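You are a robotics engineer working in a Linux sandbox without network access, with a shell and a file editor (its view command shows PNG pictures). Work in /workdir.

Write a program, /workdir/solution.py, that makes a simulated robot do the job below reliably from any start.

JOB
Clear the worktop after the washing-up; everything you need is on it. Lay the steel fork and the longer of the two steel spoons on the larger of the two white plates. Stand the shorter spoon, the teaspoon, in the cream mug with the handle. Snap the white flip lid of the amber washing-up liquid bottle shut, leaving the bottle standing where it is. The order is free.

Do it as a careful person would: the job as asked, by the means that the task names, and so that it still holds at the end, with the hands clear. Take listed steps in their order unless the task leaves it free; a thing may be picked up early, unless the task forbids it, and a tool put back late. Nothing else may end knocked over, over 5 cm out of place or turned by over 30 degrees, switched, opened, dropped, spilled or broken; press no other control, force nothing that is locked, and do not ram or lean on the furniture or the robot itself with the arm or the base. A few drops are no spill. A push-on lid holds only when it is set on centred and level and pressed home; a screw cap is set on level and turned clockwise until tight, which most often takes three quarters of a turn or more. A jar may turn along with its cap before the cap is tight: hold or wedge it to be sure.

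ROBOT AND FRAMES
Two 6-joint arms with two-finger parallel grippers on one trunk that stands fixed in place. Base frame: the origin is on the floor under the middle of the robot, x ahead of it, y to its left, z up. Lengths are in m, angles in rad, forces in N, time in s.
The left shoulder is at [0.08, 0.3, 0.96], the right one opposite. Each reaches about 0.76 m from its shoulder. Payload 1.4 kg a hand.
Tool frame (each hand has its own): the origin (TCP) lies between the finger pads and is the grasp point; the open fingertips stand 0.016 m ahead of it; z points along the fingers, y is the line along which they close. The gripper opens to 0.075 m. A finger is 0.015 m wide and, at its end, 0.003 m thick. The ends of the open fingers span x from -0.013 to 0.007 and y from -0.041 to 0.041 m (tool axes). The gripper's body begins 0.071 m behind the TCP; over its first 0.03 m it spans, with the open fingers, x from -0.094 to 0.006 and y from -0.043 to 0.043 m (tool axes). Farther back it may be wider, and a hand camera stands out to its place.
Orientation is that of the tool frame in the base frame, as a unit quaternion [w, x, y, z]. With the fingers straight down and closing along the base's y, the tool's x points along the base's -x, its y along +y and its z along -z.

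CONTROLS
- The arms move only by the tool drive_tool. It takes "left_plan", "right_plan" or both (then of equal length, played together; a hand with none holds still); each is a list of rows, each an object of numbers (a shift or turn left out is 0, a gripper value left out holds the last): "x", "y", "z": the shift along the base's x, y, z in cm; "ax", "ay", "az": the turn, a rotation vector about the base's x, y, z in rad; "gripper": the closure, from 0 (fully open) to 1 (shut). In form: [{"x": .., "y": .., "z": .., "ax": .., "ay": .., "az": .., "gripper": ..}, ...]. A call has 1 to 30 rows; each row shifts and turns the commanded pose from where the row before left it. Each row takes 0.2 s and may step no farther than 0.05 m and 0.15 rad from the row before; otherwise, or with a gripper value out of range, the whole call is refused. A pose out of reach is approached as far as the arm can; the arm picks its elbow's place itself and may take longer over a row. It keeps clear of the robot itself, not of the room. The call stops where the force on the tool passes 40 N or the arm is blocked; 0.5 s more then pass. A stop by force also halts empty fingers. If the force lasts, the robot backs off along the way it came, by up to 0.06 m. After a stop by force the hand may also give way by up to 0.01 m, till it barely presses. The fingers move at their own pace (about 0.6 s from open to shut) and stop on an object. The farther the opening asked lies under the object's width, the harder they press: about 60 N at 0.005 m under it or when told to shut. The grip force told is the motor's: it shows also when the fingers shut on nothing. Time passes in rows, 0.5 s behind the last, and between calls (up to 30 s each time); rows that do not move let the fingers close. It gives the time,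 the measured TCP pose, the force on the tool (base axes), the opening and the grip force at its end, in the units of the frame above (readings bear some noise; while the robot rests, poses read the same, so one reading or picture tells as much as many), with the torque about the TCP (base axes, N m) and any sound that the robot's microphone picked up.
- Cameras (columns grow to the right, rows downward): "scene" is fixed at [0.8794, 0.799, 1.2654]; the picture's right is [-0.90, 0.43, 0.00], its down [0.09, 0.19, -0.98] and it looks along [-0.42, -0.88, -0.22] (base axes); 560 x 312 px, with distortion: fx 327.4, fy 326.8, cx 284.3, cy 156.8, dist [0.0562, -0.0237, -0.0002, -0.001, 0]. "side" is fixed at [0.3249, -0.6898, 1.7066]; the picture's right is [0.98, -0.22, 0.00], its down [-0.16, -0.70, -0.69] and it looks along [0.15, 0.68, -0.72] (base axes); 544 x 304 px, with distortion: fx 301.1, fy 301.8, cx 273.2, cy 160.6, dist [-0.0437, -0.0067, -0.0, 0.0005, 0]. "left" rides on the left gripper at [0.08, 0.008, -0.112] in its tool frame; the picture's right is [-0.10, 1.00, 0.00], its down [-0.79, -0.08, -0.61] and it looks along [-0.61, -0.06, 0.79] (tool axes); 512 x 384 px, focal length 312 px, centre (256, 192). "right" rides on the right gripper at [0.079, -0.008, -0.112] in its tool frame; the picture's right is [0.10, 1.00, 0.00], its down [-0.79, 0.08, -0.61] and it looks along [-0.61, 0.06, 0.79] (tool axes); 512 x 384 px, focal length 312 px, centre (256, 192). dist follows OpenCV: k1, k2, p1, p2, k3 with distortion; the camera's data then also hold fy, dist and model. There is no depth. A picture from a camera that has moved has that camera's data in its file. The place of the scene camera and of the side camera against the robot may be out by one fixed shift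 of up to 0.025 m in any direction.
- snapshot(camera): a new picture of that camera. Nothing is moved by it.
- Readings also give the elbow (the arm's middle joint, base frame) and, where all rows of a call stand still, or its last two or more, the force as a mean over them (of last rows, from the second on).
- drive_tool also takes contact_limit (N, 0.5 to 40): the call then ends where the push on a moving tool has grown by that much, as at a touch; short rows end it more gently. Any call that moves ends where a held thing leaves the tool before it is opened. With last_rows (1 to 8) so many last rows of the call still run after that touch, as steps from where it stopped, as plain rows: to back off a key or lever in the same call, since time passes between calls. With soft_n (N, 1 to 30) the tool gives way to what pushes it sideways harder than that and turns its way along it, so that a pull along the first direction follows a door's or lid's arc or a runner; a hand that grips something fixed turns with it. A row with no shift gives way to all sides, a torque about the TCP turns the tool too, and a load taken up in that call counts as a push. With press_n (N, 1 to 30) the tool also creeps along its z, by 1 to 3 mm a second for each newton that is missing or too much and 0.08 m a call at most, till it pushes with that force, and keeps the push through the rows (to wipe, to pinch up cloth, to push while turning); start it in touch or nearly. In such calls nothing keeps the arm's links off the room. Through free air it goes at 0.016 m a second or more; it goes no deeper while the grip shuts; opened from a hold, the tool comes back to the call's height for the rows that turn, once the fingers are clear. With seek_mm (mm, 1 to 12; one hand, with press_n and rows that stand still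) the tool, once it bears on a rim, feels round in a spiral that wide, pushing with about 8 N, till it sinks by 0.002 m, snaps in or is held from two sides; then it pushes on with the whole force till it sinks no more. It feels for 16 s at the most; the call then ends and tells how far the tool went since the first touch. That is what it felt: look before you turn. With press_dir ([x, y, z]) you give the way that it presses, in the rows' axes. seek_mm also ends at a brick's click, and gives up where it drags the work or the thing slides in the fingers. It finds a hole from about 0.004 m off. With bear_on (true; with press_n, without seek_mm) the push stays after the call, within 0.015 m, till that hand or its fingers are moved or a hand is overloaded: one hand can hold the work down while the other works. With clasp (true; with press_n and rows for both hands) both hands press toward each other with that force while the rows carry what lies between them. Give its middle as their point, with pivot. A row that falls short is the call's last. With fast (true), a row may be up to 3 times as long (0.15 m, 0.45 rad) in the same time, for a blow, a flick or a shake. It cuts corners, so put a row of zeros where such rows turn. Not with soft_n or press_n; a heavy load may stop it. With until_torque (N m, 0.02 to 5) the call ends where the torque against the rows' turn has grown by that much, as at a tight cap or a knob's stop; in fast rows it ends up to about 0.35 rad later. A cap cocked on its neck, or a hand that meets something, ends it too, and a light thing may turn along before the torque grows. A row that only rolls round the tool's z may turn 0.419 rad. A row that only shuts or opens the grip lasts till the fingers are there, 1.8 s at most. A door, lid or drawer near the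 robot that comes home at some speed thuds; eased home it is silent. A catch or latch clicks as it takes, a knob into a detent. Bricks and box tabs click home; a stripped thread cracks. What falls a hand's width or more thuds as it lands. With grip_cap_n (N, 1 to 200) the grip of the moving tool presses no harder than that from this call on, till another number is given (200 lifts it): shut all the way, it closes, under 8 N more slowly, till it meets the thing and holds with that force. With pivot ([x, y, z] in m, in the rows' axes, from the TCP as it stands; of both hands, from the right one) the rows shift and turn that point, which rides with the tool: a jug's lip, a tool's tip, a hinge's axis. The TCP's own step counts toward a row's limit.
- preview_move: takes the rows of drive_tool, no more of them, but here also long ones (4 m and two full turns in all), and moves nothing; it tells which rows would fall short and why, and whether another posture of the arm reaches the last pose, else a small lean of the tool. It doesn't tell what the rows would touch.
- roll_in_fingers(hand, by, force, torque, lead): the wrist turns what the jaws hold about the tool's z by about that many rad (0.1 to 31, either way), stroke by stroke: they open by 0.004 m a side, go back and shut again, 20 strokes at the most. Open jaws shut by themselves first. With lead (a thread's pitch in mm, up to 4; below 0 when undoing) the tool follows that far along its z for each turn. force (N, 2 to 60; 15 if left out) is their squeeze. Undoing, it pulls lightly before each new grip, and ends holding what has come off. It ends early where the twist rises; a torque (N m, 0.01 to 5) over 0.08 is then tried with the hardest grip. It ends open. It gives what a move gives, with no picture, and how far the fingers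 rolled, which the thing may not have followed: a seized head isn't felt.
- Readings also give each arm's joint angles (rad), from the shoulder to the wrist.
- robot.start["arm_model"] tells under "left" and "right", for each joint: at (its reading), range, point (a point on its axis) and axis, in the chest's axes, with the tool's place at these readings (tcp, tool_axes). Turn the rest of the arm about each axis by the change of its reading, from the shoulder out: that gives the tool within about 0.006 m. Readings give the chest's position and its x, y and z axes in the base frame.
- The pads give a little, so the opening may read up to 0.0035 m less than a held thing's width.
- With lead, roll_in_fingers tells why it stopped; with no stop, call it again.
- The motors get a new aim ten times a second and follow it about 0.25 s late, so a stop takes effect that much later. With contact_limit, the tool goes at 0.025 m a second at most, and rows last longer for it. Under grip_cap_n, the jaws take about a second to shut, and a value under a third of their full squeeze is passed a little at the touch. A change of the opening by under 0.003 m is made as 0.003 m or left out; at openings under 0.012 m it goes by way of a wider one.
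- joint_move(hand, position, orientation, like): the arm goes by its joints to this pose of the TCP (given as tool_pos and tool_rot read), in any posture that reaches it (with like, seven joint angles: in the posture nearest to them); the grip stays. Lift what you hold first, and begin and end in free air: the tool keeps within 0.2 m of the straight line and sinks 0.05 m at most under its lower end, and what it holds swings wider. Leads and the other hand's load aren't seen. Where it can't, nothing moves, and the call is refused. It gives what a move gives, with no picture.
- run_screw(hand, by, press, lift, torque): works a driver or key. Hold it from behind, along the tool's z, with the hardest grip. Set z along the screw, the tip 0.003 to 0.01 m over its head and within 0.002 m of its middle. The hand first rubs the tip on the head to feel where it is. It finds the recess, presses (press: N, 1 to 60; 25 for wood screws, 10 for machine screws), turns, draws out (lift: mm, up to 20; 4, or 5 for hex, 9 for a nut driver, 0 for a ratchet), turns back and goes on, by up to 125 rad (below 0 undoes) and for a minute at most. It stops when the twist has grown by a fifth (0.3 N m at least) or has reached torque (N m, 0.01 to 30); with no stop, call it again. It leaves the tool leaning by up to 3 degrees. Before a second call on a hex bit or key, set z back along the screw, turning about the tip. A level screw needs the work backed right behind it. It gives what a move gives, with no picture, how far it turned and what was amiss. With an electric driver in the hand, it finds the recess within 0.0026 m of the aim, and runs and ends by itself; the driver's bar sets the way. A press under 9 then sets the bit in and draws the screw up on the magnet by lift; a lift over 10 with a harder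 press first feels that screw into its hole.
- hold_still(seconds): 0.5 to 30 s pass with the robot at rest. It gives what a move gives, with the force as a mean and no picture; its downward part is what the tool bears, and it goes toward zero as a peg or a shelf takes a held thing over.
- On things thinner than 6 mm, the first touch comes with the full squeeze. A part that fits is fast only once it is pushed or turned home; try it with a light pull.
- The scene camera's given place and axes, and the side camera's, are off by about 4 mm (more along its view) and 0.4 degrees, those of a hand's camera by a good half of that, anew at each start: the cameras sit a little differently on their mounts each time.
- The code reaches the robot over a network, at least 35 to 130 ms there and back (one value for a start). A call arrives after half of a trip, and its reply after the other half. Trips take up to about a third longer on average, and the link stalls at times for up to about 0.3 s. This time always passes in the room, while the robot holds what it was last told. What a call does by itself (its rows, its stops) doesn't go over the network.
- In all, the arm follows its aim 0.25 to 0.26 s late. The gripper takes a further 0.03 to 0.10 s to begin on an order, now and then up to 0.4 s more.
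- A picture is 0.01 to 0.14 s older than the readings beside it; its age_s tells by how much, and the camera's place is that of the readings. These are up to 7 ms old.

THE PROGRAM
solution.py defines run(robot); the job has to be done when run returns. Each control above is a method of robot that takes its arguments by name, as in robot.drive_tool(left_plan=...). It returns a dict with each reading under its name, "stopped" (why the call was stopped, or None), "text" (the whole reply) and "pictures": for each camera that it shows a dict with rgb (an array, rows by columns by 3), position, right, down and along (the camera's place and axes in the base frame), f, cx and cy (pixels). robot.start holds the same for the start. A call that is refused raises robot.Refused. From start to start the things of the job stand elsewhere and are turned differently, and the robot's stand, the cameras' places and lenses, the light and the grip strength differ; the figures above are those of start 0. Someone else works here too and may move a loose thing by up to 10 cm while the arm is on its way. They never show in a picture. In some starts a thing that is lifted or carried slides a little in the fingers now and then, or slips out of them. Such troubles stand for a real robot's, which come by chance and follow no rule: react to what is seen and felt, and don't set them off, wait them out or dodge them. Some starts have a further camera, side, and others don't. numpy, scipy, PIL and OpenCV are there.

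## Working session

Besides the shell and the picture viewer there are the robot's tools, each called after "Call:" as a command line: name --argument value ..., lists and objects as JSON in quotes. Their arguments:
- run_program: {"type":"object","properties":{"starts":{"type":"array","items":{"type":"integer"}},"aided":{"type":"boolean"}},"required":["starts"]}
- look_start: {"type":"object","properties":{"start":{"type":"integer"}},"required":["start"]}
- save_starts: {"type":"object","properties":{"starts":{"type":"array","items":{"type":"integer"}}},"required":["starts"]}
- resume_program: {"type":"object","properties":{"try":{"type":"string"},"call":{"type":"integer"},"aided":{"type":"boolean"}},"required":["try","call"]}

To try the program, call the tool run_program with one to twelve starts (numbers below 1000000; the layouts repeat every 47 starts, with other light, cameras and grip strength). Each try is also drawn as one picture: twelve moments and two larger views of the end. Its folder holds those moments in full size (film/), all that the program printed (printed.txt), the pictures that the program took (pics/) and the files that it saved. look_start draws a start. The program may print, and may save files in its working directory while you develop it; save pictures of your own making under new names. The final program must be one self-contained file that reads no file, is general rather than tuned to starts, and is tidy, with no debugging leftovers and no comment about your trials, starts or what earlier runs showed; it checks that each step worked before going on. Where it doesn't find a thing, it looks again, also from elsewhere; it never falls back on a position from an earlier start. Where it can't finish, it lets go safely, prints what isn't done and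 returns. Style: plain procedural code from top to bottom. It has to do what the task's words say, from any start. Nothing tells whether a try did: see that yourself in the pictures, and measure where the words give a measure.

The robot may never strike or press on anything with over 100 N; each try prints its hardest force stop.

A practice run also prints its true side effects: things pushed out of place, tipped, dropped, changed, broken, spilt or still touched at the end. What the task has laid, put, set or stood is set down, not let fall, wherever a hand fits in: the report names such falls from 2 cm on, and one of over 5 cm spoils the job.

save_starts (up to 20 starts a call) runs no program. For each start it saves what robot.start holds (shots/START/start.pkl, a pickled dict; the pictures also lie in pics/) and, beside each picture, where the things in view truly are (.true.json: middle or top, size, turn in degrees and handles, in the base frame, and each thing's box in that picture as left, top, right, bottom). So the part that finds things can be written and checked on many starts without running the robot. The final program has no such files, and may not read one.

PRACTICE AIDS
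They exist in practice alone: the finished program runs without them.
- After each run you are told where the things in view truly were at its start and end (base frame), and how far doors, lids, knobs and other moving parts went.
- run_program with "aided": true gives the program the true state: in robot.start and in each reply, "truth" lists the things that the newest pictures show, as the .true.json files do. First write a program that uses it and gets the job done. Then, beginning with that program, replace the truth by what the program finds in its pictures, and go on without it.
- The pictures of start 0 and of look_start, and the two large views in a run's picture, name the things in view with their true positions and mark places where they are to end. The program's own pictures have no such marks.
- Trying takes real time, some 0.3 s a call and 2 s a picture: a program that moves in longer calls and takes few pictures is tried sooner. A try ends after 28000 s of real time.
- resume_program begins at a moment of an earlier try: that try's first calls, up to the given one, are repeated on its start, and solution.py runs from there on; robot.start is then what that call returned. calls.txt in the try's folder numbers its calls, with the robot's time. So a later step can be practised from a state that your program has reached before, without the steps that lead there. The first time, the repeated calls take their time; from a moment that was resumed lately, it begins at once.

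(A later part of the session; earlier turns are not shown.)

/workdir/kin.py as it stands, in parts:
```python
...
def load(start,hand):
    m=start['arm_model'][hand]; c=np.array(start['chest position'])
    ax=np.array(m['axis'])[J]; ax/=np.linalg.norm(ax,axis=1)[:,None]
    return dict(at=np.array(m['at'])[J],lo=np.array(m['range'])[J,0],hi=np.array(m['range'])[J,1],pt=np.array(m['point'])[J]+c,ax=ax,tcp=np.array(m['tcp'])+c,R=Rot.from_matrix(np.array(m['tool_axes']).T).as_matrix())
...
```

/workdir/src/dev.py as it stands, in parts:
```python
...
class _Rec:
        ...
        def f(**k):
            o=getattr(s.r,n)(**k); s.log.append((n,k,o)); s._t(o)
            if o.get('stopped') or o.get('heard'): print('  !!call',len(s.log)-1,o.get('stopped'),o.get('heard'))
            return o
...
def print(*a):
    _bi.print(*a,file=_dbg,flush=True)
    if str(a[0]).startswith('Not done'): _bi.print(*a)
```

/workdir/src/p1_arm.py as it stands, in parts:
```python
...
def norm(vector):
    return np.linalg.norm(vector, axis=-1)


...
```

```bash
cd /workdir && export OMP_NUM_THREADS=1 OPENBLAS_NUM_THREADS=1 && python - <<'E'
import pickle,numpy as np
np.set_printoptions(suppress=True,precision=3,linewidth=200)
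L=pickle.load(open('runs/032_start97/log.pkl','rb'))
for i in range(93,112):
    n,k,o=L[i]
    rows=k.get('left_plan') or k.get('right_plan') or []
    tot={a:round(sum(r.get(a,0) for r in rows),2) for a in ('x','y','z','ax','ay','az')}
    print(i,n,list(k)[:1],len(rows),tot,[r['gripper'] for r in rows if 'gripper' in r])
    print('    ',o.get('left_tool_pos'),o.get('left_contact_force'),o.get('left_width'),o.get('left_grasp_force'),o.get('stopped'),o.get('heard'))
E
cat runs/032_start97/printed.txt | tail -30; ls runs/032_start97/pics | grep png | tr '\n' ' '
```

```text
93 drive_tool ['left_plan'] 2 {'x': 0, 'y': 0, 'z': 0, 'ax': 0, 'ay': 0, 'az': 0} [1.0]
     [0.5556, 0.1025, 0.9697] [-5.1, 0.9, -2.1] 0.0059 54.2 None None
94 drive_tool ['left_plan'] 16 {'x': -10.79, 'y': -22.85, 'z': -0.12, 'ax': 0.0, 'ay': -0.01, 'az': -0.58} []
     [0.4503, -0.1252, 0.9706] [-9.5, 8.3, -4.6] 0.0061 53.8 None None
95 drive_tool ['left_plan'] 3 {'x': -0.09, 'y': -0.23, 'z': -0.15, 'ax': 0.0, 'ay': -0.0, 'az': -0.01} []
     [0.4486, -0.1272, 0.9701] [-6.8, 6.4, -3.0] 0.0061 53.9 None None
96 snapshot ['camera'] 0 {'x': 0, 'y': 0, 'z': 0, 'ax': 0, 'ay': 0, 'az': 0} []
     None None None None None None
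97 drive_tool ['left_plan'] 2 {'x': 0, 'y': 0, 'z': 0, 'ax': 0, 'ay': 0, 'az': 0} [1.0]
     [0.4486, -0.1272, 0.9702] [-6.6, 5.5, -3.6] 0.0061 54.0 None None
98 drive_tool ['left_plan'] 5 {'x': 0.13, 'y': -0.12, 'z': -1.92, 'ax': 0.03, 'ay': -0.02, 'az': 0.0} []
     [0.4534, -0.1323, 0.9482] [9.9, -7.9, 3.7] 0.006 54.1 None None
99 drive_tool ['left_plan'] 3 {'x': -0.36, 'y': 0.14, 'z': 0.02, 'ax': 0.01, 'ay': 0.0, 'az': -0.01} []
     [0.4511, -0.1299, 0.948] [6.4, -5.6, 3.0] 0.006 53.6 None None
100 drive_tool ['left_plan'] 3 {'x': -0.13, 'y': -0.11, 'z': 0.04, 'ax': 0.0, 'ay': -0.0, 'az': -0.0} []
     [0.4458, -0.129, 0.9526] [-6.7, 6.1, -2.3] 0.006 53.3 None None
101 drive_tool ['left_plan'] 4 {'x': 0.4, 'y': -0.2, 'z': -0.42, 'ax': -0.01, 'ay': -0.0, 'az': 0.01} []
     [0.4511, -0.1322, 0.9513] [-5.8, 6.5, -2.8] 0.002 54.3 None None
102 snapshot ['camera'] 0 {'x': 0, 'y': 0, 'z': 0, 'ax': 0, 'ay': 0, 'az': 0} []
     None None None None None None
103 drive_tool ['left_plan'] 3 {'x': -0.01, 'y': 0.01, 'z': -0.61, 'ax': 0.0, 'ay': 0.0, 'az': 0.0} []
     [0.4524, -0.1333, 0.9499] [6.7, -5.9, 4.9] 0.002 54.5 None None
104 drive_tool ['left_plan'] 2 {'x': 0, 'y': 0, 'z': 0, 'ax': 0, 'ay': 0, 'az': 0} [np.float64(0.6731715087874427)]
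     [0.4504, -0.1314, 0.9431] [-10.3, 9.8, -2.6] 0.025 0.1 None None
105 drive_tool ['left_plan'] 7 {'x': -0.7, 'y': 1.47, 'z': 5.66, 'ax': -0.0, 'ay': 0.0, 'az': 0.0} []
     [0.4586, -0.1343, 1.0138] [-6.8, 6.2, -5.2] 0.025 0.1 None None
106 drive_tool ['left_plan'] 2 {'x': 0, 'y': 0, 'z': 0, 'ax': 0, 'ay': 0, 'az': 0} [1.0]
     [0.4612, -0.1363, 0.9767] [-10.4, 8.1, -6.3] 0.0 0.1 stopped in row 2 (left hand): the force on the tool passed its limit at 40 N (the readings are from after the stop); the commanded pose is now the measured one None
107 drive_tool ['left_plan'] 17 {'x': -5.58, 'y': 15.07, 'z': 10.23, 'ax': 0.62, 'ay': -0.63, 'az': -1.44} []
     [0.4056, 0.0104, 1.0867] [3.7, -3.3, 2.8] 0.0 0.1 None None
108 snapshot ['camera'] 0 {'x': 0, 'y': 0, 'z': 0, 'ax': 0, 'ay': 0, 'az': 0} []
     None None None None None None
109 drive_tool ['left_plan'] 8 {'x': -14.76, 'y': 1.96, 'z': 7.21, 'ax': -0.1, 'ay': -0.09, 'az': -0.22} []
     [0.2596, 0.0322, 1.1635] [2.3, -2.5, 3.5] 0.0 0.0 None None
110 snapshot ['camera'] 0 {'x': 0, 'y': 0, 'z': 0, 'ax': 0, 'ay': 0, 'az': 0} []
     None None None None None None
111 drive_tool ['left_plan'] 8 {'x': 13.07, 'y': 6.56, 'z': -3.83, 'ax': 0.09, 'ay': 0.1, 'az': 0.36} []
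     [0.3858, 0.0984, 1.1281] [-6.6, 4.6, -8.0] 0.0 0.0 None None
000_left.png 000_right.png 000_scene.png 000_side.png 007_left.png 010_left.png 012_left.png 014_left.png 017_left.png 019_left.png 024_right.png 026_right.png 029_right.png 031_right.png 033_right.png 036_right.png 042_left.png 044_left.png 050_right.png 052_right.png 056_right.png 086_left.png 088_left.png 093_right.png 096_right.png 103_left.png 110_left.png 118_left.png 124_left.png 131_left.png 133_left.png 136_left.png 142_right.png 149_right.png 158_right.png 164_right.png 171_right.png 173_right.png 175_right.png 178_right.png 182_right.png 186_right.png 195_right.png 200_right.png 206_right.png 208_right.png 210_right.png 213_right.png 215_right.png 217_right.png 
```

```bash
cd /workdir && export OMP_NUM_THREADS=1 OPENBLAS_NUM_THREADS=1 && python - <<'E'
import pickle,numpy as np
np.set_printoptions(suppress=True,precision=3,linewidth=200)
import importlib.util
src=''.join(open(f'src/{f}').read() for f in sorted(__import__('os').listdir('src')) if f.startswith('p') and f.endswith('.py'))
src='\n'.join(l for l in src.split('\n') if '#DBG' not in l)
G={};exec(src,G)
L=pickle.load(open('runs/032_start97/log.pkl','rb'))
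arm=G['describe_arm'](L[0][2],'left')
for i in range(93,108):
    n,k,o=L[i]
    if 'left_tool_pos' not in o: continue
    p,a=G['read_pose'](o,'left')
    print(i,o['left_joint angles'],G['link_angles'](arm,p,a),G['inverse'](arm,p,a)[1].round(3))
print(L[106][2]['text'])
E
cat src/p5_ways.py
```

```text
93 [0.281, 0.63, 0.0, 1.141, 0.972, 1.511, 1.852] [-0.282 -0.944  0.904  1.21  -0.058 -1.853] 0.206
94 [0.726, 0.976, 0.0, 0.522, 1.257, 1.477, 1.73] [-0.726 -0.593  0.277  1.499 -0.095 -1.73 ] 0.113
95 [0.73, 0.979, 0.0, 0.518, 1.257, 1.475, 1.728] [-0.73  -0.597  0.287  1.491 -0.095 -1.729] 0.119
97 [0.73, 0.979, 0.0, 0.517, 1.257, 1.475, 1.73] [-0.73  -0.597  0.286  1.491 -0.095 -1.729] 0.118
98 [0.744, 0.983, 0.0, 0.592, 1.176, 1.52, 1.726] [-0.743 -0.586  0.347  1.418 -0.052 -1.728] 0.149
99 [0.744, 0.962, 0.0, 0.63, 1.162, 1.522, 1.726] [-0.744 -0.608  0.387  1.405 -0.048 -1.726] 0.168
100 [0.749, 0.951, 0.0, 0.627, 1.183, 1.524, 1.719] [-0.75  -0.617  0.381  1.428 -0.045 -1.72 ] 0.166
101 [0.747, 0.963, 0.0, 0.618, 1.164, 1.522, 1.723] [-0.747 -0.607  0.377  1.404 -0.048 -1.722] 0.163
103 [0.747, 0.96, 0.0, 0.634, 1.143, 1.524, 1.723] [-0.747 -0.61   0.389  1.387 -0.048 -1.723] 0.17
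104 [0.747, 0.951, 0.0, 0.672, 1.127, 1.522, 1.719] [-0.747 -0.622  0.436  1.364 -0.049 -1.719] 0.193
105 [0.742, 0.962, 0.0, 0.41, 1.257, 1.522, 1.717] [-0.741 -0.613  0.179  1.492 -0.048 -1.719] 0.064
106 [0.74, 1.012, 0.0, 0.442, 1.232, 1.522, 1.717] [-0.74  -0.549  0.183  1.485 -0.048 -1.718] 0.067
107 [0.703, 0.564, 0.0, 0.679, 1.396, 1.588, 0.002] [-0.705 -1.006  0.438  1.637  0.02  -0.002] 0.139
time_s: 210.1
left_tool_pos: [0.4612, -0.1363, 0.9767]
left_tool_rot: [0.053, -0.453, 0.863, -0.219]
left_contact_force: [-10.4, 8.1, -6.3]
left_mean force: [-16.42, 14.36, -11.34]
left_ft_torque: [-0.03, -0.11, 0.1]
left_width: 0.0
left_grasp_force: 0.1
left_joint angles: [0.74, 1.012, 0.0, 0.442, 1.232, 1.522, 1.717]
left_elbow: [0.2399, 0.1349, 1.0999]
right_tool_pos: [0.2281, -0.4182, 1.0478]
right_tool_rot: [0.169, 0.274, 0.945, -0.052]
right_contact_force: [0.4, 1.2, 0.1]
right_mean force: [0.95, -0.55, 0.77]
right_ft_torque: [0.0, -0.04, 0.0]
right_width: 0.0
right_grasp_force: 41.8
right_joint angles: [-0.613, -0.368, 0.0, 1.847, 1.309, 1.559, -0.045]
right_elbow: [-0.0011, -0.257, 1.206]
left joints allow a turn about the tool's z of: [0.0, -0.175]
chest position: [-0.0, 0.0002, 0.9599]
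chest axes: [[1.0, 0.0, 0.0001], [0.0, 1.0, -0.0001], [-0.0001, 0.0001, 1.0]]
stops so far: 1, the hardest at 40 N
stopped in row 2 (left hand): the force on the tool passed its limit at 40 N (the readings are from after the stop); the commanded pose is now the measured one


# ---------------------------------------------------------------- keeping clear of things

# Balls that cover the hand: x, y and z in the tool's frame, and the radius.
FINGER_BALLS = np.array([[0.001, 0.001, 0.01, 0.005], [-0.003, 0.0, -0.002, 0.009],
                         [-0.01, 0.001, -0.02, 0.016], [-0.008, 0.008, -0.046, 0.02],
                         [-0.04, 0.004, -0.046, 0.02], [-0.074, 0.002, -0.048, 0.018]])
HAND_BALLS = np.array([[x, y, -0.078, 0.022] for x in (-0.012, -0.044, -0.076) for y in (-0.03, 0.03)]
                      + [[-0.044, 0, -0.125, 0.034], [-0.044, 0, -0.166, 0.04],
                         [0.085, 0, -0.118, 0.025], [0.04, 0, -0.115, 0.014]])
LINK_RADIUS = 0.044
# Upright posts and tubes that cover each thing: x and y in its own frame, height of the top,
# outer and inner radius.
POSTS = {"plate": [[0, 0, PLATE_RIM, PLATE_RADIUS, 0.09]], "mug": [[0, 0, MUG_RIM, MUG_RADIUS, 0.034]],
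         "bottle": [[0, 0, 0.17, 0.04, 0], [0, 0, 0.235, 0.022, 0]],
         "spray": [[-0.036, 0, 0.135, 0.022, 0], [-0.016, 0, 0.16, 0.028, 0], [0, 0, 0.175, 0.03, 0],
                   [0.016, 0, 0.16, 0.028, 0], [0.036, 0, 0.135, 0.022, 0], [-0.053, 0, 0.27, 0.015, 0],
                   [-0.028, 0, 0.27, 0.017, 0], [0, 0, 0.27, 0.023, 0], [0.029, 0, 0.262, 0.015, 0]],
         **{name: [[x, 0, z + 0.001, y, 0] for x, y, z in outline(profile)[::2, 1]]
            for name, profile in PROFILES.items()}}


def piece_frame(poses):
    """Frames of pieces at poses without roll."""
    x, y, facing, lift, slope = np.moveaxis(poses[..., :5], -1, 0)
    axes = turn(facing[..., None] * UP) @ turn(slope[..., None] * [0, -1.0, 0])
    return frame(np.stack([x, y, TOP + lift], -1), axes)


def pose_under(piece):
    """The flat pose under a piece's frame."""
    return np.r_[piece[:2, 3], heading(piece[:3, 0]), 0, 0, 0]


def post_gaps(job, points, skip):
    """Distance of each point from the nearest of all known things but some."""
    gaps = np.full(points.shape[:-1], 1.0)
    for name, thing in job["things"].items():
        own = np.array(POSTS[name])
        near = norm(points[..., :2] - thing["pose"][:2]) < 0.25
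        near &= (points[..., 2] < TOP + own[:, 2].max() + 0.12) & (name not in skip)
        handle = [[*place, 0.018, 0] for place in thing.get("handle", [])]
        posts = np.array([*np.column_stack([laid_at(own[:, :3], thing["pose"]), own[:, 3:]]), *handle])
        away = points[near][:, None] - posts[:, :3]
        out = norm(away[..., :2])
        aside = out - np.clip(out, posts[:, 4], posts[:, 3])
        gaps[near] = np.minimum(gaps[near], np.hypot(aside, np.maximum(away[..., 2], 0)).min(-1))
    return gaps


def clearance(job, hand, joints, width, skip=(), load=None):
    """Least gap that an arm leaves to the worktop and to things; its load, a piece's name and frame
    in the hand, needs only a share of that. To work on the skipped things, the fingertips may come down."""
    fingers = (FINGER_BALLS + [0, width / 2, 0, 0])[:, None] * [[1, 1, 1, 1], [1, -1, 1, 1]]
    balls = np.vstack([fingers.reshape(-1, 4), HAND_BALLS])
    tools, points = true_tool(job, hand, joints), forward(job["arms"][hand], joints)[2]
    links = np.concatenate([np.linspace(points[..., 2, :], points[..., 3, :], 5, axis=-2),
                            points[..., 4:5, :]], -2)
    centres = np.concatenate([carried(tools, balls[:, :3]), links], -2)
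    radii = np.r_[balls[:, 3], [LINK_RADIUS] * 6]
    gaps = [post_gaps(job, centres, skip) - radii, (centres[..., 2] - TOP - radii)[..., 6 * bool(skip):]]
    if load:
        profile = PROFILES[load[0]]
        spine = carried(tools @ load[1], profile * [1, 0, 1])
        free = np.minimum(post_gaps(job, spine, skip), spine[..., 2] - TOP) - 0.6 * profile[:, 1]
        gaps.append(free / (0.8 if load[0] == "teaspoon" else 0.5))
    return np.concatenate(gaps, -1).min(-1)


def strain(job, hand, tools, *body):
    """How near each tool frame is to the arm's limits and to things; infinite where too near."""
    joints, slack = joints_for(job, hand, tools)
    costs, within = np.full(slack.shape, np.inf), slack > 0.04
    if within.any():
        gaps = in_batches(lambda some: clearance(job, hand, some, *body), joints[within])
        costs[within] = np.where(gaps > 0.004, 0.03 / slack[within] + 0.012 / (gaps + 1e-9), np.inf)
    return costs


def station(job, hand, swing, reach, height, tilt, twist=0.0):
    """Tool frames by swing away from the robot's middle, reach, height over the worktop, tilt and
    twist of the fingers, the angles in degrees."""
    swing, reach, height, tilt, twist = np.broadcast_arrays(swing, reach, height, tilt, twist)
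    ahead = SIDE[hand] * np.radians(swing)
    place = reach[..., None] * level(ahead) + (TOP + height[..., None]) * UP
    twisted = turn(-SIDE[hand] * np.radians(twist)[..., None] * UP)
    return frame(job["arms"][hand]["points"][0] * [1, 1, 0] + place,
                 tool_axes(ahead, np.radians(tilt)) @ twisted)


def fall_risk(job, points):
    """How bad a fall from each point would be: the worse, the higher it is and the farther from the
    middle of the free strip between the front edge and the sink."""
    drop = np.maximum(points[..., 2] - TOP, 0)
    inside = np.clip(0.14 - np.abs(points[..., 0] - job["front"] - 0.14), -0.03, 0.12)
    return 2.5 * drop + np.exp(-inside / (0.03 + 0.6 * drop))


def travel(job, hand, tool, load=None):
    """Go to a tool frame through free air, by a detour if need be; tell whether it got there.
    A load is carried low and well over the worktop."""
    first, last = job["arms"][hand]["aim"], joints_for(job, hand, tool)[0]
    swing, reach, height = combinations(np.arange(-55, 40, 15), [0.2, 0.3, 0.42], [0.12, 0.2, 0.28])
    detours = np.column_stack(combinations([0, -0.14, -0.07, 0.05, 0.1], [0, -0.08, 0.08],
                                           [0, 0.015, 0.03, 0.06, 0.12]))
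    vias, slack = joints_for(job, hand, np.concatenate([
        frame(detours) @ true_tool(job, hand, 0.5 * (first + last)),
        station(job, hand, swing, reach, height, 280 * height - 18)]))
    vias[:, 5] = 0.5 * (first[5] + last[5])
    vias = np.vstack([0.5 * (first + last), vias[slack > 0.04]])
    paths = np.concatenate([np.linspace(first, vias, 25, axis=1), np.linspace(vias, last, 25, axis=1)], 1)
    gaps = clearance(job, hand, paths, job["now"][hand + "_width"], (), load)
    dangers = (np.maximum(0.035 - gaps, 0) / 0.025) ** 2
    if load:
        risks = fall_risk(job, parts(true_tool(job, hand, paths) @ load[1])[0])
        dangers += 0.5 * risks + 300 * np.maximum(0.026 - gaps, 0)
    costs = (norm(np.gradient(paths, axis=1)) * (1 + 20 * dangers)).sum(-1)
    costs[gaps.min(-1) < min(0.005, gaps[0, 0] - 0.002)] = np.inf
    return np.isfinite(costs.min()) and follow(job, hand, paths[costs.argmin()], 0.02 if load else 0.03)


def park(job, hand):
    """Take a hand out of the way, clear of the worktop."""
    rest = station(job, hand, 35, 0.2, 0.15, 20)
    if norm(parts(tool_now(job, hand) - rest)[0]) > 0.03:
        travel(job, hand, rest)


def make_way(job, hand):
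    park(job, "right" if hand == "left" else "left")


def look_at(job, hand, points, others=(), load=None, from_above=5):
    """Take a picture that shows the points well, from another place than the other views."""
    arm = job["arms"][hand]
    bearing = SIDE[hand] * np.degrees(heading(points.mean(0) - arm["points"][0]))
    swing, reach, height, tilt = combinations(
        np.clip(bearing + np.arange(-24, 25, 8), -50, 35), np.arange(0.2, 0.58, 0.06),
        np.arange(0.1, 0.33, 0.035), np.arange(0, 85, 8))
    tools = station(job, hand, swing, reach, height, tilt)
    mounted = dict(job["views"][0], place=arm["camera"], axes=arm["camera_axes"])
    width = job["now"][hand + "_width"]
    free = cv2.blur(free_of_fingers(arm, mounted, width), (31, 31), borderType=cv2.BORDER_CONSTANT)
    shown = sample(free, project(mounted, carried(np.linalg.inv(tools), points))).mean(-1) / 255
    eyes = carried(tools, arm["camera"][None])[:, 0]
    sight = eyes - points.mean(0)
    costs = 6 * (1 - shown) + 3 * np.maximum(norm(sight), 0.22) - from_above * sight[:, 2] / norm(sight)
    for view in others:
        costs += 1.5 * np.exp(-(norm(eyes - view["place"]) / 0.08) ** 2)
    costs += strain(job, hand, tools, width, (), load)
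    travel(job, hand, tools[costs.argmin()], load)
    return look(job, hand)
```

```bash
cd /workdir && export OMP_NUM_THREADS=1 OPENBLAS_NUM_THREADS=1 && cat > t51.py <<'E'
import pickle,glob,os,numpy as np
np.set_printoptions(suppress=True,precision=3,linewidth=200)
src=''.join(open(f).read() for f in sorted(glob.glob('src/p*.py')))
src='\n'.join(l for l in src.split('\n') if '#DBG' not in l)
G={};exec(src,G)
R=[]
for f in sorted(glob.glob('runs/0[123]*/log.pkl')):
    if int(f[5:8])<19: continue
    L=pickle.load(open(f,'rb'))
    if 'arm_model' not in L[0][2]: continue
    for h in ('left','right'):
        try: arm=G['describe_arm'](L[0][2],h)
        except Exception: continue
        aim=np.array(L[0][2][h+'_tool_pos'])
        for i,(n,k,o) in enumerate(L):
            if n!='drive_tool' or h+'_plan' not in k: continue
            aim=aim+np.array([sum(r.get(a,0) for r in k[h+'_plan']) for a in 'xyz'])/100
            p,a=G['read_pose'](o,h)
            bend=G['link_angles'](arm,aim,a)[2]; b2=G['link_angles'](arm,p,a)[2]
            R.append((f[5:-8],i,bend,b2,np.linalg.norm(p-aim),np.linalg.norm(o[h+'_contact_force']),-a[2,2]))
            if o.get('stopped') or 'out of reach' in o['text']: aim=p
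pickle.dump(R,open('v/bend.pkl','wb'))
A=np.array([r[2:] for r in R])
for lo,hi in zip([0,.15,.25,.3,.35,.4,.5,.6,.8,1.2],[.15,.25,.3,.35,.4,.5,.6,.8,1.2,3]):
    m=(A[:,0]>=lo)&(A[:,0]<hi)
    if m.any(): print(lo,hi,m.sum(),'down',(A[m,4]>.7).sum(),'err mm',np.percentile(A[m,2]*1000,[50,90,100]).round(1),'F',np.percentile(A[m,3],[50,90,100]).round(1))
for r in R:
    if r[2]<.3: print(r[0],r[1],np.round(r[2:],3))
E
timeout 500 python t51.py | head -90
```

```text
0 0.15 34 down 30 err mm [  9.7 116.4 211.5] F [ 4.2  9.  10.3]
0.15 0.25 78 down 42 err mm [ 4.3  9.7 12.2] F [ 7.3 12.6 15. ]
0.25 0.3 86 down 53 err mm [ 4.3  9.7 12.9] F [ 5.6 10.6 15.8]
0.3 0.35 57 down 40 err mm [ 4.5  9.8 14.5] F [ 5.9 12.1 14.6]
0.35 0.4 77 down 61 err mm [ 4.7 11.7 13.5] F [ 6.9 12.3 16.2]
0.4 0.5 247 down 178 err mm [ 4.9  9.4 17.6] F [ 6.  11.8 17.1]
0.5 0.6 435 down 337 err mm [ 4.4 10.2 32.6] F [ 6.1 11.7 16.2]
0.6 0.8 1033 down 804 err mm [  4.9  10.5 181.2] F [ 5.2 10.3 17.1]
0.8 1.2 1560 down 1186 err mm [ 4.3  9.9 36. ] F [ 4.   8.1 13.1]
1.2 3 1925 down 1730 err mm [  3.2   7.3 190.3] F [ 2.9  5.6 12.5]
019_start112 46 [ 0.223  0.272  0.005 13.033 -0.276]
019_start112 47 [ 0.207  0.238  0.007  5.33  -0.308]
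019_start112 48 [ 0.199  0.21   0.006  3.226 -0.322]
019_start112 49 [ 0.257  0.2    0.008  5.917 -0.255]
019_start112 52 [ 0.212  0.196  0.002 11.162 -0.059]
019_start112 79 [0.298 0.341 0.002 9.572 0.77 ]
019_start112 80 [0.282 0.319 0.002 5.716 0.769]
019_start112 82 [0.282 0.319 0.002 6.999 0.769]
019_start112 88 [0.136 0.266 0.008 3.597 0.81 ]
019_start112 89 [0.271 0.229 0.003 5.773 0.805]
019_start114 202 [0.196 0.234 0.002 8.37  0.951]
019_start114 203 [0.253 0.173 0.005 5.505 0.949]
019_start114 280 [0.    0.1   0.012 1.375 0.813]
019_start114 281 [0.    0.094 0.012 2.809 0.813]
019_start114 61 [0.274 0.219 0.008 3.344 0.135]
019_start114 62 [0.293 0.255 0.007 7.719 0.135]
019_start114 264 [0.263 0.223 0.003 1.64  0.925]
019_start114 305 [0.098 0.135 0.006 0.52  0.929]
019_start24 82 [0.101 0.174 0.001 9.089 0.839]
019_start24 83 [0.205 0.177 0.003 8.098 0.834]
019_start24 131 [0.228 0.305 0.003 1.814 0.843]
019_start24 132 [0.279 0.259 0.005 7.875 0.831]
019_start24 133 [0.    0.318 0.011 8.998 0.851]
019_start24 134 [0.    0.32  0.011 7.457 0.851]
019_start24 135 [0.162 0.2   0.002 9.975 0.836]
019_start24 177 [0.233 0.198 0.005 7.1   0.829]
019_start24 178 [0.233 0.198 0.005 7.875 0.829]
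019_start24 54 [0.26  0.194 0.008 1.6   0.163]
019_start24 55 [0.259 0.207 0.004 2.098 0.058]
019_start24 56 [0.214 0.248 0.004 4.256 0.066]
019_start24 57 [0.184 0.22  0.006 3.885 0.053]
019_start55 46 [ 0.224  0.229  0.01   2.634 -0.156]
019_start55 47 [ 0.253  0.234  0.011  2.642 -0.166]
019_start55 48 [ 0.222  0.194  0.007  7.997 -0.148]
019_start55 49 [ 0.161  0.194  0.004  6.032 -0.134]
019_start55 50 [ 0.104  0.225  0.014  2.775 -0.139]
019_start55 51 [ 0.145  0.217  0.007  4.263 -0.072]
019_start55 52 [ 0.208  0.227  0.002  5.54  -0.073]
019_start55 53 [ 0.196  0.219  0.001  3.85  -0.061]
019_start55 54 [ 0.101  0.244  0.012  4.174 -0.012]
019_start55 55 [ 0.156  0.213  0.008  4.126 -0.038]
019_start55 56 [ 0.17   0.231  0.008  6.259 -0.027]
019_start55 57 [0.15  0.203 0.008 3.813 0.005]
019_start55 58 [0.269 0.332 0.011 8.773 0.022]
019_start55 59 [0.258 0.334 0.013 6.605 0.016]
019_start66 134 [ 0.282  0.202  0.005 10.539  0.909]
019_start66 141 [0.282 0.41  0.01  8.591 0.914]
019_start66 147 [ 0.237  0.208  0.011 13.347  0.909]
019_start68 164 [0.    0.991 0.175 0.866 0.855]
019_start69 97 [0.267 0.26  0.004 4.589 0.927]
019_start69 98 [0.267 0.265 0.003 5.235 0.928]
019_start69 99 [0.274 0.269 0.002 6.108 0.928]
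019_start69 100 [0.287 0.27  0.003 2.236 0.928]
019_start69 102 [0.287 0.27  0.003 2.782 0.928]
019_start69 132 [ 0.283  0.314  0.002 12.801  0.96 ]
019_start69 133 [0.283 0.326 0.003 3.14  0.96 ]
019_start69 135 [0.283 0.326 0.003 1.068 0.96 ]
019_start69 168 [0.    1.692 0.211 0.86  0.939]
019_start71 55 [ 0.234  0.268  0.001 14.967  0.079]
020_start114 61 [0.272 0.192 0.009 1.48  0.131]
020_start114 62 [0.295 0.254 0.005 9.082 0.135]
020_start24 119 [0.249 0.36  0.009 7.332 0.844]
020_start24 126 [0.281 0.353 0.006 3.738 0.837]
020_start24 127 [0.212 0.346 0.01  7.864 0.836]
020_start24 128 [0.262 0.337 0.005 4.876 0.828]
020_start24 130 [0.262 0.334 0.005 4.456 0.828]
020_start24 55 [ 0.244  0.229  0.003 11.174  0.142]
020_start24 56 [0.229 0.19  0.004 3.102 0.041]
020_start24 57 [ 0.247  0.26   0.001 13.736  0.047]
020_start24 58 [0.168 0.149 0.003 9.925 0.073]
020_start24 59 [0.288 0.242 0.002 3.312 0.07 ]
020_start48 52 [0.298 0.269 0.008 7.094 0.115]
020_start48 53 [0.277 0.222 0.008 5.687 0.125]
020_start48 54 [0.268 0.241 0.009 5.339 0.055]
020_start48 55 [ 0.247  0.216  0.008 12.431  0.061]
020_start48 56 [0.238 0.22  0.005 6.595 0.075]
020_start50 96 [0.289 0.34  0.004 7.644 0.922]
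020_start50 97 [0.246 0.303 0.004 6.522 0.921]
020_start50 98 [0.077 0.313 0.01  9.122 0.927]
020_start50 100 [0.114 0.312 0.009 3.791 0.926]
```

```bash
cd /workdir && python - <<'E'
import pickle,numpy as np
np.set_printoptions(suppress=True,precision=3,linewidth=200)
R=pickle.load(open('v/bend.pkl','rb'))
for r in R:
    if (r[4]>.0145) or (r[0]=='032_start97' and 92<r[1]<108): print(r[0],r[1],np.round(r[2:],3))
E
```

```text
019_start114 88 [0.694 0.655 0.016 8.767 0.758]
019_start114 92 [0.785 0.659 0.181 1.536 0.784]
019_start114 277 [0.634 0.577 0.016 3.59  0.802]
019_start114 278 [0.725 0.584 0.019 3.121 0.783]
019_start114 288 [1.002 0.901 0.019 6.551 0.8  ]
019_start114 289 [1.087 0.921 0.027 4.482 0.794]
019_start114 290 [1.145 0.923 0.033 3.027 0.796]
019_start114 292 [1.164 0.937 0.036 6.722 0.794]
019_start114 293 [1.081 0.952 0.022 5.438 0.821]
019_start114 57 [0.691 0.743 0.015 3.146 0.141]
019_start24 51 [0.611 0.67  0.015 2.317 0.178]
019_start24 242 [1.556 1.533 0.016 9.104 0.897]
019_start24 243 [1.581 1.534 0.015 6.174 0.889]
019_start55 134 [1.588 1.537 0.015 9.907 0.942]
019_start55 135 [1.56  1.546 0.015 8.782 0.945]
019_start66 132 [ 0.704  0.294  0.027 17.055  0.891]
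019_start66 133 [ 0.735  0.283  0.03  15.37   0.887]
019_start66 137 [0.507 0.185 0.018 9.267 0.911]
019_start66 139 [0.493 0.182 0.018 7.892 0.912]
019_start68 90 [0.886 0.829 0.018 8.594 0.846]
019_start68 91 [0.908 0.843 0.015 4.892 0.844]
019_start68 164 [0.    0.991 0.175 0.866 0.855]
019_start69 128 [1.169 1.124 0.017 7.842 0.946]
019_start69 129 [1.19  1.132 0.016 6.925 0.941]
019_start69 141 [0.686 0.6   0.016 9.361 0.948]
019_start69 168 [0.    1.692 0.211 0.86  0.939]
020_start48 99 [0.699 0.662 0.02  3.833 0.947]
020_start48 100 [0.813 0.659 0.023 7.075 0.932]
020_start48 109 [0.855 0.736 0.017 6.475 0.937]
020_start48 110 [0.888 0.735 0.022 6.111 0.937]
020_start48 112 [0.916 0.747 0.027 7.201 0.936]
020_start48 113 [0.863 0.752 0.016 3.002 0.943]
020_start50 91 [1.102 1.065 0.015 4.864 0.912]
020_start50 106 [0.695 0.449 0.023 9.567 0.913]
020_start50 126 [0.712 0.723 0.015 9.86  0.844]
020_start52 85 [ 0.838  0.769  0.022 10.547  0.848]
020_start52 86 [0.875 0.782 0.019 4.758 0.843]
020_start52 115 [ 1.68   1.636  0.017 10.973  0.869]
020_start52 116 [ 1.645  1.636  0.018 11.245  0.869]
020_start52 128 [0.513 0.429 0.016 7.906 0.889]
020_start56 147 [0.586 0.244 0.019 5.852 0.952]
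020_start56 148 [0.592 0.254 0.019 5.243 0.952]
030_start70 45 [ 0.604  0.578  0.018 13.733  0.684]
030_start70 46 [0.626 0.577 0.022 4.859 0.682]
030_start70 47 [0.724 0.548 0.029 2.915 0.655]
030_start70 51 [1.283 0.604 0.19  0.648 0.839]
030_start70 233 [0.717 0.673 0.018 8.913 0.843]
030_start70 234 [0.733 0.681 0.017 5.02  0.836]
030_start70 346 [0.651 0.573 0.016 9.705 0.85 ]
030_start70 347 [0.672 0.597 0.015 2.909 0.846]
030_start70 310 [0.679 0.625 0.017 6.265 0.763]
030_start70 311 [0.699 0.629 0.016 4.999 0.759]
030_start70 380 [0.989 0.946 0.017 7.248 0.941]
030_start70 381 [1.028 0.958 0.017 6.142 0.933]
031_start117 97 [0.74  0.674 0.015 6.842 0.716]
031_start117 98 [0.76  0.692 0.015 3.97  0.708]
031_start117 210 [0.834 0.869 0.018 2.39  0.121]
031_start117 211 [0.848 0.871 0.016 2.573 0.101]
031_start117 214 [0.872 0.907 0.015 8.208 0.105]
031_start117 166 [0.537 0.495 0.018 8.772 0.77 ]
031_start117 167 [0.559 0.502 0.021 8.909 0.77 ]
031_start117 168 [0.625 0.518 0.021 4.375 0.756]
031_start53 91 [0.551 0.55  0.015 3.68  0.889]
031_start58 51 [0.334 0.408 0.015 1.967 0.003]
031_start58 81 [1.069 1.015 0.017 6.616 0.939]
031_start58 82 [1.045 1.011 0.015 5.977 0.942]
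031_start58 125 [ 0.801  0.757  0.016 10.55   0.977]
031_start72 50 [ 1.1    1.028  0.015  4.969 -0.074]
031_start72 51 [ 1.128  1.042  0.018  6.552 -0.06 ]
031_start72 88 [1.238 1.191 0.016 8.269 0.929]
031_start72 89 [1.234 1.189 0.016 7.884 0.929]
031_start72 117 [1.73  1.705 0.015 9.722 0.847]
031_start72 118 [ 1.756  1.699  0.015 10.089  0.835]
031_start72 152 [1.036 0.996 0.016 6.874 0.981]
031_start73 81 [ 1.528  1.471  0.018 11.595  0.876]
031_start73 82 [1.559 1.482 0.017 8.193 0.874]
031_start75 103 [0.716 0.644 0.017 4.769 0.899]
031_start75 104 [0.725 0.645 0.016 3.829 0.898]
031_start75 113 [1.056 0.95  0.021 4.981 0.867]
031_start75 114 [1.079 0.94  0.027 5.453 0.869]
031_start75 116 [1.1   0.942 0.032 6.613 0.869]
031_start75 117 [1.046 0.963 0.017 5.226 0.881]
031_start75 165 [ 1.64   1.604  0.017 11.417  0.911]
031_start75 166 [1.665 1.61  0.018 7.514 0.903]
031_start75 176 [1.54  1.488 0.016 6.344 0.904]
031_start75 177 [1.545 1.485 0.016 5.375 0.905]
031_start76 85 [0.702 0.691 0.015 4.299 0.848]
031_start76 176 [ 1.807  1.768  0.015 11.623  0.941]
031_start76 177 [1.829 1.773 0.016 7.359 0.934]
031_start79 106 [1.261 1.212 0.015 9.978 0.948]
031_start79 107 [1.235 1.222 0.015 6.256 0.949]
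031_start79 175 [0.    0.918 0.075 4.23  0.7  ]
032_start47 85 [0.    0.419 0.134 1.285 0.937]
032_start47 153 [0.757 0.622 0.018 9.987 0.918]
032_start78 63 [0.997 0.94  0.016 2.14  0.066]
032_start78 65 [1.056 0.998 0.017 2.452 0.059]
032_start81 101 [0.756 0.689 0.017 7.854 0.854]
032_start81 102 [0.768 0.699 0.015 6.558 0.853]
032_start81 131 [ 1.266  1.204  0.015 10.591  0.942]
032_start81 132 [1.256 1.203 0.015 8.122 0.941]
032_start82 67 [ 1.136  1.104  0.015  7.627 -0.005]
032_start82 89 [1.553 1.511 0.015 7.926 0.986]
032_start82 90 [1.535 1.512 0.015 8.303 0.985]
032_start82 119 [ 1.127  1.075  0.015 10.581  0.94 ]
032_start82 120 [1.105 1.076 0.016 7.168 0.943]
032_start96 138 [ 1.752  1.706  0.015 10.794  0.932]
032_start96 139 [1.751 1.706 0.015 9.813 0.932]
032_start96 54 [0.946 0.995 0.017 2.809 0.014]
032_start96 55 [ 0.948  0.989  0.015  1.02  -0.001]
032_start97 90 [1.087 1.054 0.016 5.117 0.912]
032_start97 93 [0.885 0.904 0.002 5.588 0.919]
032_start97 94 [ 0.274  0.277  0.003 13.428  0.922]
032_start97 95 [0.276 0.287 0.004 9.808 0.921]
032_start97 97 [0.276 0.286 0.004 9.315 0.921]
032_start97 98 [ 0.411  0.347  0.004 13.195  0.923]
032_start97 99 [0.447 0.387 0.005 9.018 0.925]
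032_start97 100 [0.402 0.381 0.004 9.348 0.928]
032_start97 101 [0.449 0.377 0.007 9.15  0.921]
032_start97 103 [ 0.516  0.389  0.012 10.184  0.918]
032_start97 104 [ 0.471  0.436  0.005 14.453  0.923]
032_start97 105 [ 0.704  0.179  0.03  10.57   0.87 ]
032_start97 106 [ 0.516  0.183  0.033 14.61   0.899]
032_start97 107 [0.555 0.438 0.009 5.694 0.877]
032_start97 111 [ 0.781  0.655  0.016 11.345  0.869]
032_start97 113 [1.633 1.557 0.015 3.523 0.905]
032_start97 125 [0.592 0.543 0.016 7.669 0.848]
032_start98 118 [0.    0.416 0.142 3.829 0.85 ]
032_start98 159 [0.82  0.696 0.02  3.915 0.687]
032_start98 160 [0.857 0.704 0.025 8.986 0.689]
032_start98 162 [0.875 0.698 0.031 5.216 0.689]
032_start98 183 [0.711 0.662 0.017 7.89  0.845]
032_start98 184 [0.726 0.659 0.021 7.346 0.846]
032_start98 185 [0.737 0.651 0.019 7.607 0.842]
032_start98 208 [0.714 0.678 0.015 6.147 0.847]
032_start98 209 [0.765 0.682 0.015 2.995 0.838]
```

```bash
cd /workdir && cat src/p6_things.py src/p8_lid.py src/p9_run.py
```

```text
# ---------------------------------------------------------------- knowing where things are

# Stations from which each hand looks the worktop over.
SURVEY = np.array([(22, 0.22, 0.165, 16, 0), (-6, 0.22, 0.165, 16, 0), (-34, 0.25, 0.175, 18, 0),
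                   (-36, 0.29, 0.22, 33, 25), (-10, 0.25, 0.22, 33, 0), (18, 0.26, 0.22, 33, -20)])
SURVEY_SHIFTS = np.array([(0, 0, 0, 0, 0), (12, 0.04, 0, 4, 0), (-10, 0.06, 0.01, 5, 0)])
ANYWHERE = np.zeros(6), 2.0
SOLIDS = ("plate", "mug", "bottle", "spray")


def note(job, name, views, near, reach):
    """Search the views for a thing near a pose, note its pose and tell whether it was found."""
    if name in PROFILES:
        pose, score = find_piece(job, views, name, near, reach)
    elif name == "spray":
        pose, score = find_spray(views)
    else:
        pose, score = find_solid(views, name, near, reach)
    dbg_note(job, name, pose, score, len(views))  #DBG
    if score < (0.48 if name in PROFILES else 0.22):
        return False
    job["things"][name] = {"pose": pose, "views": list(views)}
    if name == "mug":
        job["things"][name]["handle"] = find_mug_handle(views, pose)
    return True


def note_pieces(job, views):
    """Find the missing cutlery in the views, the clearest piece first, and look closer at an unclear
    one. A short piece's outline also fits on a longer piece, so it counts a little less."""
    missing = [name for name in job["to do"] if name in PROFILES and name not in job["things"]]
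    while missing:
        found = {name: find_piece(job, views, name, *ANYWHERE) for name in missing}
        name = max(missing, key=lambda each: found[each][1] * PROFILES[each][-1, 0] ** 0.5)
        missing.remove(name)
        pose, score = found[name]
        dbg_note(job, name, pose, score, len(views))  #DBG
        if score > 0.55:
            job["things"][name] = {"pose": pose, "views": list(views)}
        elif score > 0.15:
            find_again(job, nearer_hand(job, pose), name, pose)


def survey(job, wanted):
    """Look the whole worktop over with both hands, again from elsewhere while wanted things are missing."""
    first = len(job["views"])
    for change in SURVEY_SHIFTS:
        for hand in HANDS:
            make_way(job, hand)
            set_width(job, hand, 0)
            for settings in SURVEY + change:
                travel(job, hand, station(job, hand, *settings))
                look(job, hand)
        views = job["views"][first:]
        map_worktop(job, views)
        for name in SOLIDS:
            if name not in job["things"]:
                note(job, name, views, *ANYWHERE)
        note_pieces(job, views)
        if job["things"].keys() >= wanted:
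            return True
    return False


def landmarks(name, pose):
    """Points that a view of the whole thing, with its outline, shows."""
    if name in PROFILES:
        return laid_at(outline(PROFILES[name])[::2, 0], pose)
    angle, height, radius = np.transpose(SILHOUETTES[name][2])[:3]
    return laid_at(1.13 * radius[:, None] * level(np.radians(angle + 180) - pose[2]) + height[:, None] * UP, pose)


def confirm(job, name, view, needed=0.15):
    """Tell whether a new view agrees with a thing's noted place, and if so refine its pose.
    A view that shows less than the needed share of that place does not."""
    thing = job["things"][name]
    views, pose = thing["views"] + [view], thing["pose"]
    if name in PROFILES:
        pose = refine_piece(job, views, name, pose[None])[0][0]
        score = edge_support([view], laid_at(outline(PROFILES[name]), pose), 1.5).mean()
    else:
        pose = refine_solid(views, name, pose[None], True)[0][0]
        score = silhouette_scores([view], name, pose[None], 0.018 if name == "plate" else 0.005, True)[0]
    seen = sample(view["free"], project(view, landmarks(name, pose))).mean() / 255
    dbg_confirm(job, name, pose, thing["pose"], seen, score)  #DBG
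    if seen < 0.15:
        return seen >= needed
    if score > 0.3 * seen:
        thing.update(pose=pose, views=views)
    return score > 0.3 * seen


def still_there(job, hand, name):
    """Look from close by whether a thing is still at its place. Such a picture shows little, so it does
    not count against a place that was doubted before and then borne out by a fuller look."""
    place = job["things"][name]["pose"][:2]
    if confirm(job, name, look(job, hand), 0):
        return True
    job["doubted"].append(place)
    return (norm(job["doubted"] - place) < 0.015).sum() > 1


def find_again(job, hand, name, near, load=None):
    """Search for a thing round a pose, with ever more views, and tell whether it was found."""
    job["things"].pop(name, None)
    views, around = [], level(np.linspace(0, 2 * np.pi, 12, endpoint=False))
    for attempt in range(5):
        views.append(look_at(job, hand, np.r_[near[:2], TOP] + (0.09 + 0.02 * attempt) * around, views, load))
        if attempt >= 2 and note(job, name, views, near, 0.22):
            return True
    return False


def check_place(job, hand, name, load=None):
    """Look at a thing afresh, and search for it if it has been moved."""
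    pose = job["things"][name]["pose"]
    view = look_at(job, hand, landmarks(name, pose), load=load)
    return confirm(job, name, view) or find_again(job, hand, name, pose, load)


def nearer_hand(job, place):
    """The hand on a place's side of the worktop, with the other one out of its way."""
    hand = "left" if place[1] > 0 else "right"
    make_way(job, hand)
    return hand


# ---------------------------------------------------------------- the flip lid

CAP_RADIUS, CAP_FOOT, CAP_TOP, LID_THICKNESS = 0.0157, 0.1845, 0.1955, 0.008
LID_LANDMARKS = np.array([[0, y, z] for y, z in ((-0.03, 0.235), (0, 0.235), (0.03, 0.235), (0, CAP_TOP),
                                                 (-0.04, 0.135), (0.04, 0.135), (0, 0.005))])
# The spot under the fingers that works the lid, and its ways: distance back from the cap's middle
# against the shutting direction, and height over the cap. A lid that shuts toward the arm is drawn.
PAD = np.array([0.0075, 0.0, 0.006])
SWEEP = [(0.05, 0.052), (0.05, 0.022), (0.034, 0.022), (0.018, 0.022), (0.0, 0.021)]
DRAW = [(0.024, 0.052), (0.024, 0.035), (0.016, 0.03), (0.008, 0.026), (0.0, 0.021)]


def cap_shift(view, bottle):
    """By how much, across the line of sight, a view shows the cap off its noted place, and how well."""
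    towards = heading(view["place"][:2] - bottle[:2])
    shoulder = np.hypot(0.021 * np.sin(towards - bottle[2]), 0.016 * np.cos(towards - bottle[2]))
    arc = CAP_RADIUS * level(np.radians([-75, -40, -12, 12, 40, 75]))
    strokes = [pair + z * UP for pair in np.stack([arc[:-1], arc[1:]], 1) for z in (CAP_FOOT, CAP_TOP)]
    for side in (-1, 1):
        for line in ([[0, side * CAP_RADIUS, CAP_FOOT], [0, side * CAP_RADIUS, CAP_TOP]],
                     [[0, side * shoulder, 0.172], [0, side * 0.0112, CAP_FOOT - 0.001]]):
            points = np.linspace(*line, 4)
            strokes.extend(np.stack([points[:-1], points[1:]], 1))
    probes = np.array([[[0.011, y, CAP_FOOT + z] for z in (-0.004, 0.004)] for y in (-0.007, 0, 0.007)])
    aside, lift = combinations(np.arange(-0.012, 0.0121, 0.0005), np.arange(-0.01, 0.0101, 0.0005))
    shifts = aside[:, None] * level(towards + np.pi / 2) + lift[:, None] * UP
    poses = np.column_stack([bottle[:2] + shifts[:, :2], 0 * lift + towards, lift, 0 * lift, 0 * lift])
    amber = sample(colour_map(view, "amber"), project(view, laid_at(probes, poses))).mean(1) @ [1, -1] / 255
    scores = 0.7 * edge_support([view], laid_at(np.array(strokes), poses), 1.0).mean(-1) + 0.3 * amber
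    return shifts[scores.argmax()], scores.max()


def lid_scores(view, cap, settings):
    """How well a view shows the lid's silhouette at each setting of shutting direction and angle."""
    hinges = frame(cap, turn(settings[:, :1] * UP)) @ frame([-CAP_RADIUS, 0, 0])
    lids = hinges @ frame(np.zeros(3), turn(settings[:, 1:] * [0, -1.0, 0])) @ frame([CAP_RADIUS, 0, 0])
    ring = level(np.linspace(0, 2 * np.pi, 25))
    eyes = carried(np.linalg.inv(lids), view["place"][None])[:, 0]
    outer = (eyes @ (ring[:-1] + ring[1:]).T > 0) != (eyes[:, 2:] > 0)
    rims = CAP_RADIUS * np.stack([ring[:-1], ring[1:]], 1) + LID_THICKNESS * outer[..., None, None] * UP
    strokes = carried(lids[:, None], rims)
    clear = strokes[..., 2].mean(-1) > cap[2] + 0.004
    return (edge_support([view], strokes, 1.0) * clear).sum(-1) / clear.sum(-1)


def read_lid(views, bottle):
    """The direction in which the lid shuts, the angle at which it stands, and how sure that is."""
    settings = np.radians(np.column_stack(combinations(np.arange(0, 360, 6), np.arange(0, 131, 5))))
    scores, count = np.zeros(len(settings)), 0
    for view in views:
        offset, fit = cap_shift(view, bottle)
        if fit > 0.33:
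            scores += lid_scores(view, np.r_[bottle[:2], TOP + CAP_TOP] + offset, settings)
            count += 1
    global DBG; DBG = settings, scores / max(count, 1)  #DBG
    return *settings[scores.argmax()], scores.max() / max(count, 1)


def view_lid(job, hand):
    """Pictures of the bottle's top from two places with each hand, the given one last."""
    points = laid_at(LID_LANDMARKS, job["things"]["bottle"]["pose"] * [1, 1, 0, 0, 0, 0])
    views = []
    for each in sorted(HANDS, key=hand.__eq__):
        make_way(job, each)
        set_width(job, each, 0)
        for _ in range(2):
            views.append(look_at(job, each, points, views, from_above=1))
    return views


def flat_tool(job, hand, pad, pitch, slack=0.08):
    """A tool frame that has the pad under the fingers at a place and the fingers pitched down from
    level, as far as that leaves the joints some slack; a pitch is kept the more, the greater it is."""
    out = heading(pad - job["arms"][hand]["points"][0])
    less, short = combinations(np.radians(np.arange(0, 20, 0.4)), np.arange(0, 0.021, 0.0003))
    axes = tool_axes(out, np.pi / 2 - pitch + less)
    tools = frame(pad - short[:, None] * level(out) - axes @ PAD, axes)
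    beyond = np.maximum(slack - joints_for(job, hand, tools)[1], 0)
    return tools[np.argmin((0.7 + 12 * pitch) * less + 20 * short + 50 * beyond)]


def press_home(job, hand, cap, pitch):
    """Press ever harder on the lid till it clicks; stop at once if the fingers are not on it."""
    for count in range(24):
        pad = carried(tool_now(job, hand), PAD[None])[0] - cap
        dbg_lid(job, hand, "press", cap)  #DBG
        if job["clicked"] or pad[2] < LID_THICKNESS - 0.007 or norm(pad[:2]) > 0.02:
            break
        depth = 0.003 if count < 9 else 0.007
        if not creep(job, hand, flat_tool(job, hand, cap + (pad[2] - depth) * UP, pitch)):
            break


def stroke_lid(job, hand, direction):
    """Sweep the lid down with the underside of the fingers and press it; tell whether it clicked."""
    bottle = job["things"]["bottle"]["pose"]
    cap = np.r_[bottle[:2], TOP + CAP_TOP]
    out = level(heading(cap - job["arms"][hand]["points"][0]))
    away = out @ level(direction)
    pitch = 0.04 + 0.08 * away
    ready = flat_tool(job, hand, cap - 0.125 * out + 0.042 * UP, 0.43, 0.22)
    set_width(job, hand, 0.01)
    if not (travel(job, hand, ready) and settle(job, hand, ready, 0.012, 0.03)):
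        return False
    offset, fit = cap_shift(look(job, hand), bottle)
    print("cap shift", offset.round(4), round(float(fit), 2), "away", round(float(away), 2))  #DBG
    if fit < 0.27:
        return False
    cap, job["clicked"] = cap + offset, False
    tools = [flat_tool(job, hand, cap - back * level(direction) + height * UP, pitch)
             for back, height in (SWEEP if away > -0.4 else DRAW)]
    going = follow(job, hand, joints_for(job, hand, tools[0][None])[0], 0.006)
    for tool in tools:
        going = going and creep(job, hand, tool) and not job["clicked"] and settle(job, hand, tool, 0.003, 0.015)
        dbg_lid(job, hand, "way", cap)  #DBG
    if going:
        press_home(job, hand, cap, pitch)
    pad = carried(tool_now(job, hand), PAD[None])[0]
    follow(job, hand, joints_for(job, hand, np.array([
        flat_tool(job, hand, np.r_[pad[:2], cap[2] + 0.055], pitch), ready]))[0], 0.01)
    dbg_lid(job, hand, "back", cap)  #DBG
    return job["clicked"]


def shut_lid(job):
    """Snap the bottle's lid shut; tell whether it was heard to click and is seen to be shut."""
    direction, clicked = None, False
    for attempt in range(5):
        if not ("bottle" in job["things"] or survey(job, {"bottle"})):
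            return False
        bottle = job["things"]["bottle"]
        hand = nearer_hand(job, bottle["pose"])
        views = view_lid(job, hand)
        if sum(confirm(job, "bottle", view) for view in views) < 3:
            find_again(job, hand, "bottle", bottle["pose"])
            continue
        seen_direction, angle, sureness = read_lid(views, bottle["pose"])
        print("lid", np.degrees([seen_direction, angle]).round(), round(float(sureness), 2), len(job["views"])); dbg_lidtruth(job)  #DBG
        if sureness < 0.1:
            find_again(job, hand, "bottle", bottle["pose"])
            continue
        if clicked and angle < np.radians(20):
            return True
        if direction is None or angle > np.radians(30):
            direction = seen_direction
        if attempt < 4:
            clicked = stroke_lid(job, hand, direction) or clicked
    return False


# ---------------------------------------------------------------- the job

OUTCOMES = {"lid": "lid shut", "fork": "fork on the plate", "spoon": "spoon on the plate",
            "teaspoon": "teaspoon in the mug"}


def begin(robot):
    """Set up what the program knows and draw both hands back and up from the worktop's edge."""
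    job = {"robot": robot, "now": robot.start, "views": [], "ties": [], "things": {}, "missed": [],
           "doubted": [], "clicked": False, "to do": ["lid", *PROFILES],
           "arms": {hand: describe_arm(robot.start, hand) for hand in HANDS}}
    for hand in HANDS:
        way = parts(tool_now(job, hand))[0] - job["arms"][hand]["points"][0]
        swing = SIDE[hand] * np.degrees(heading(way))
        move_to(job, hand, station(job, hand, swing, 0.2, 0.13, 10), 0.03)
    return job


def check_plate(job):
    """Look once more at the plate and what has been laid on it, and list again what is no longer there."""
    laid = [name for name in ("fork", "spoon") if name not in job["to do"]]
    for name in ["plate", *laid]:
        if name in job["things"]:
            check_place(job, nearer_hand(job, job["things"][name]["pose"]), name)
    job["to do"] += [name for name in laid if not on_plate(job, name)]


def run(robot):
    job = begin(robot)
    survey(job, {*SOLIDS, *PROFILES})
    for _ in range(3):
        for step in list(job["to do"]):
            done = shut_lid(job) if step == "lid" else put_away(job, step)
            if done:
                job["to do"].remove(step)
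        check_plate(job)
        if not job["to do"]:
            break
    for hand in HANDS:
        park(job, hand)
    for step, outcome in OUTCOMES.items():
        print("Not done:" if step in job["to do"] else "Done:", outcome)
```

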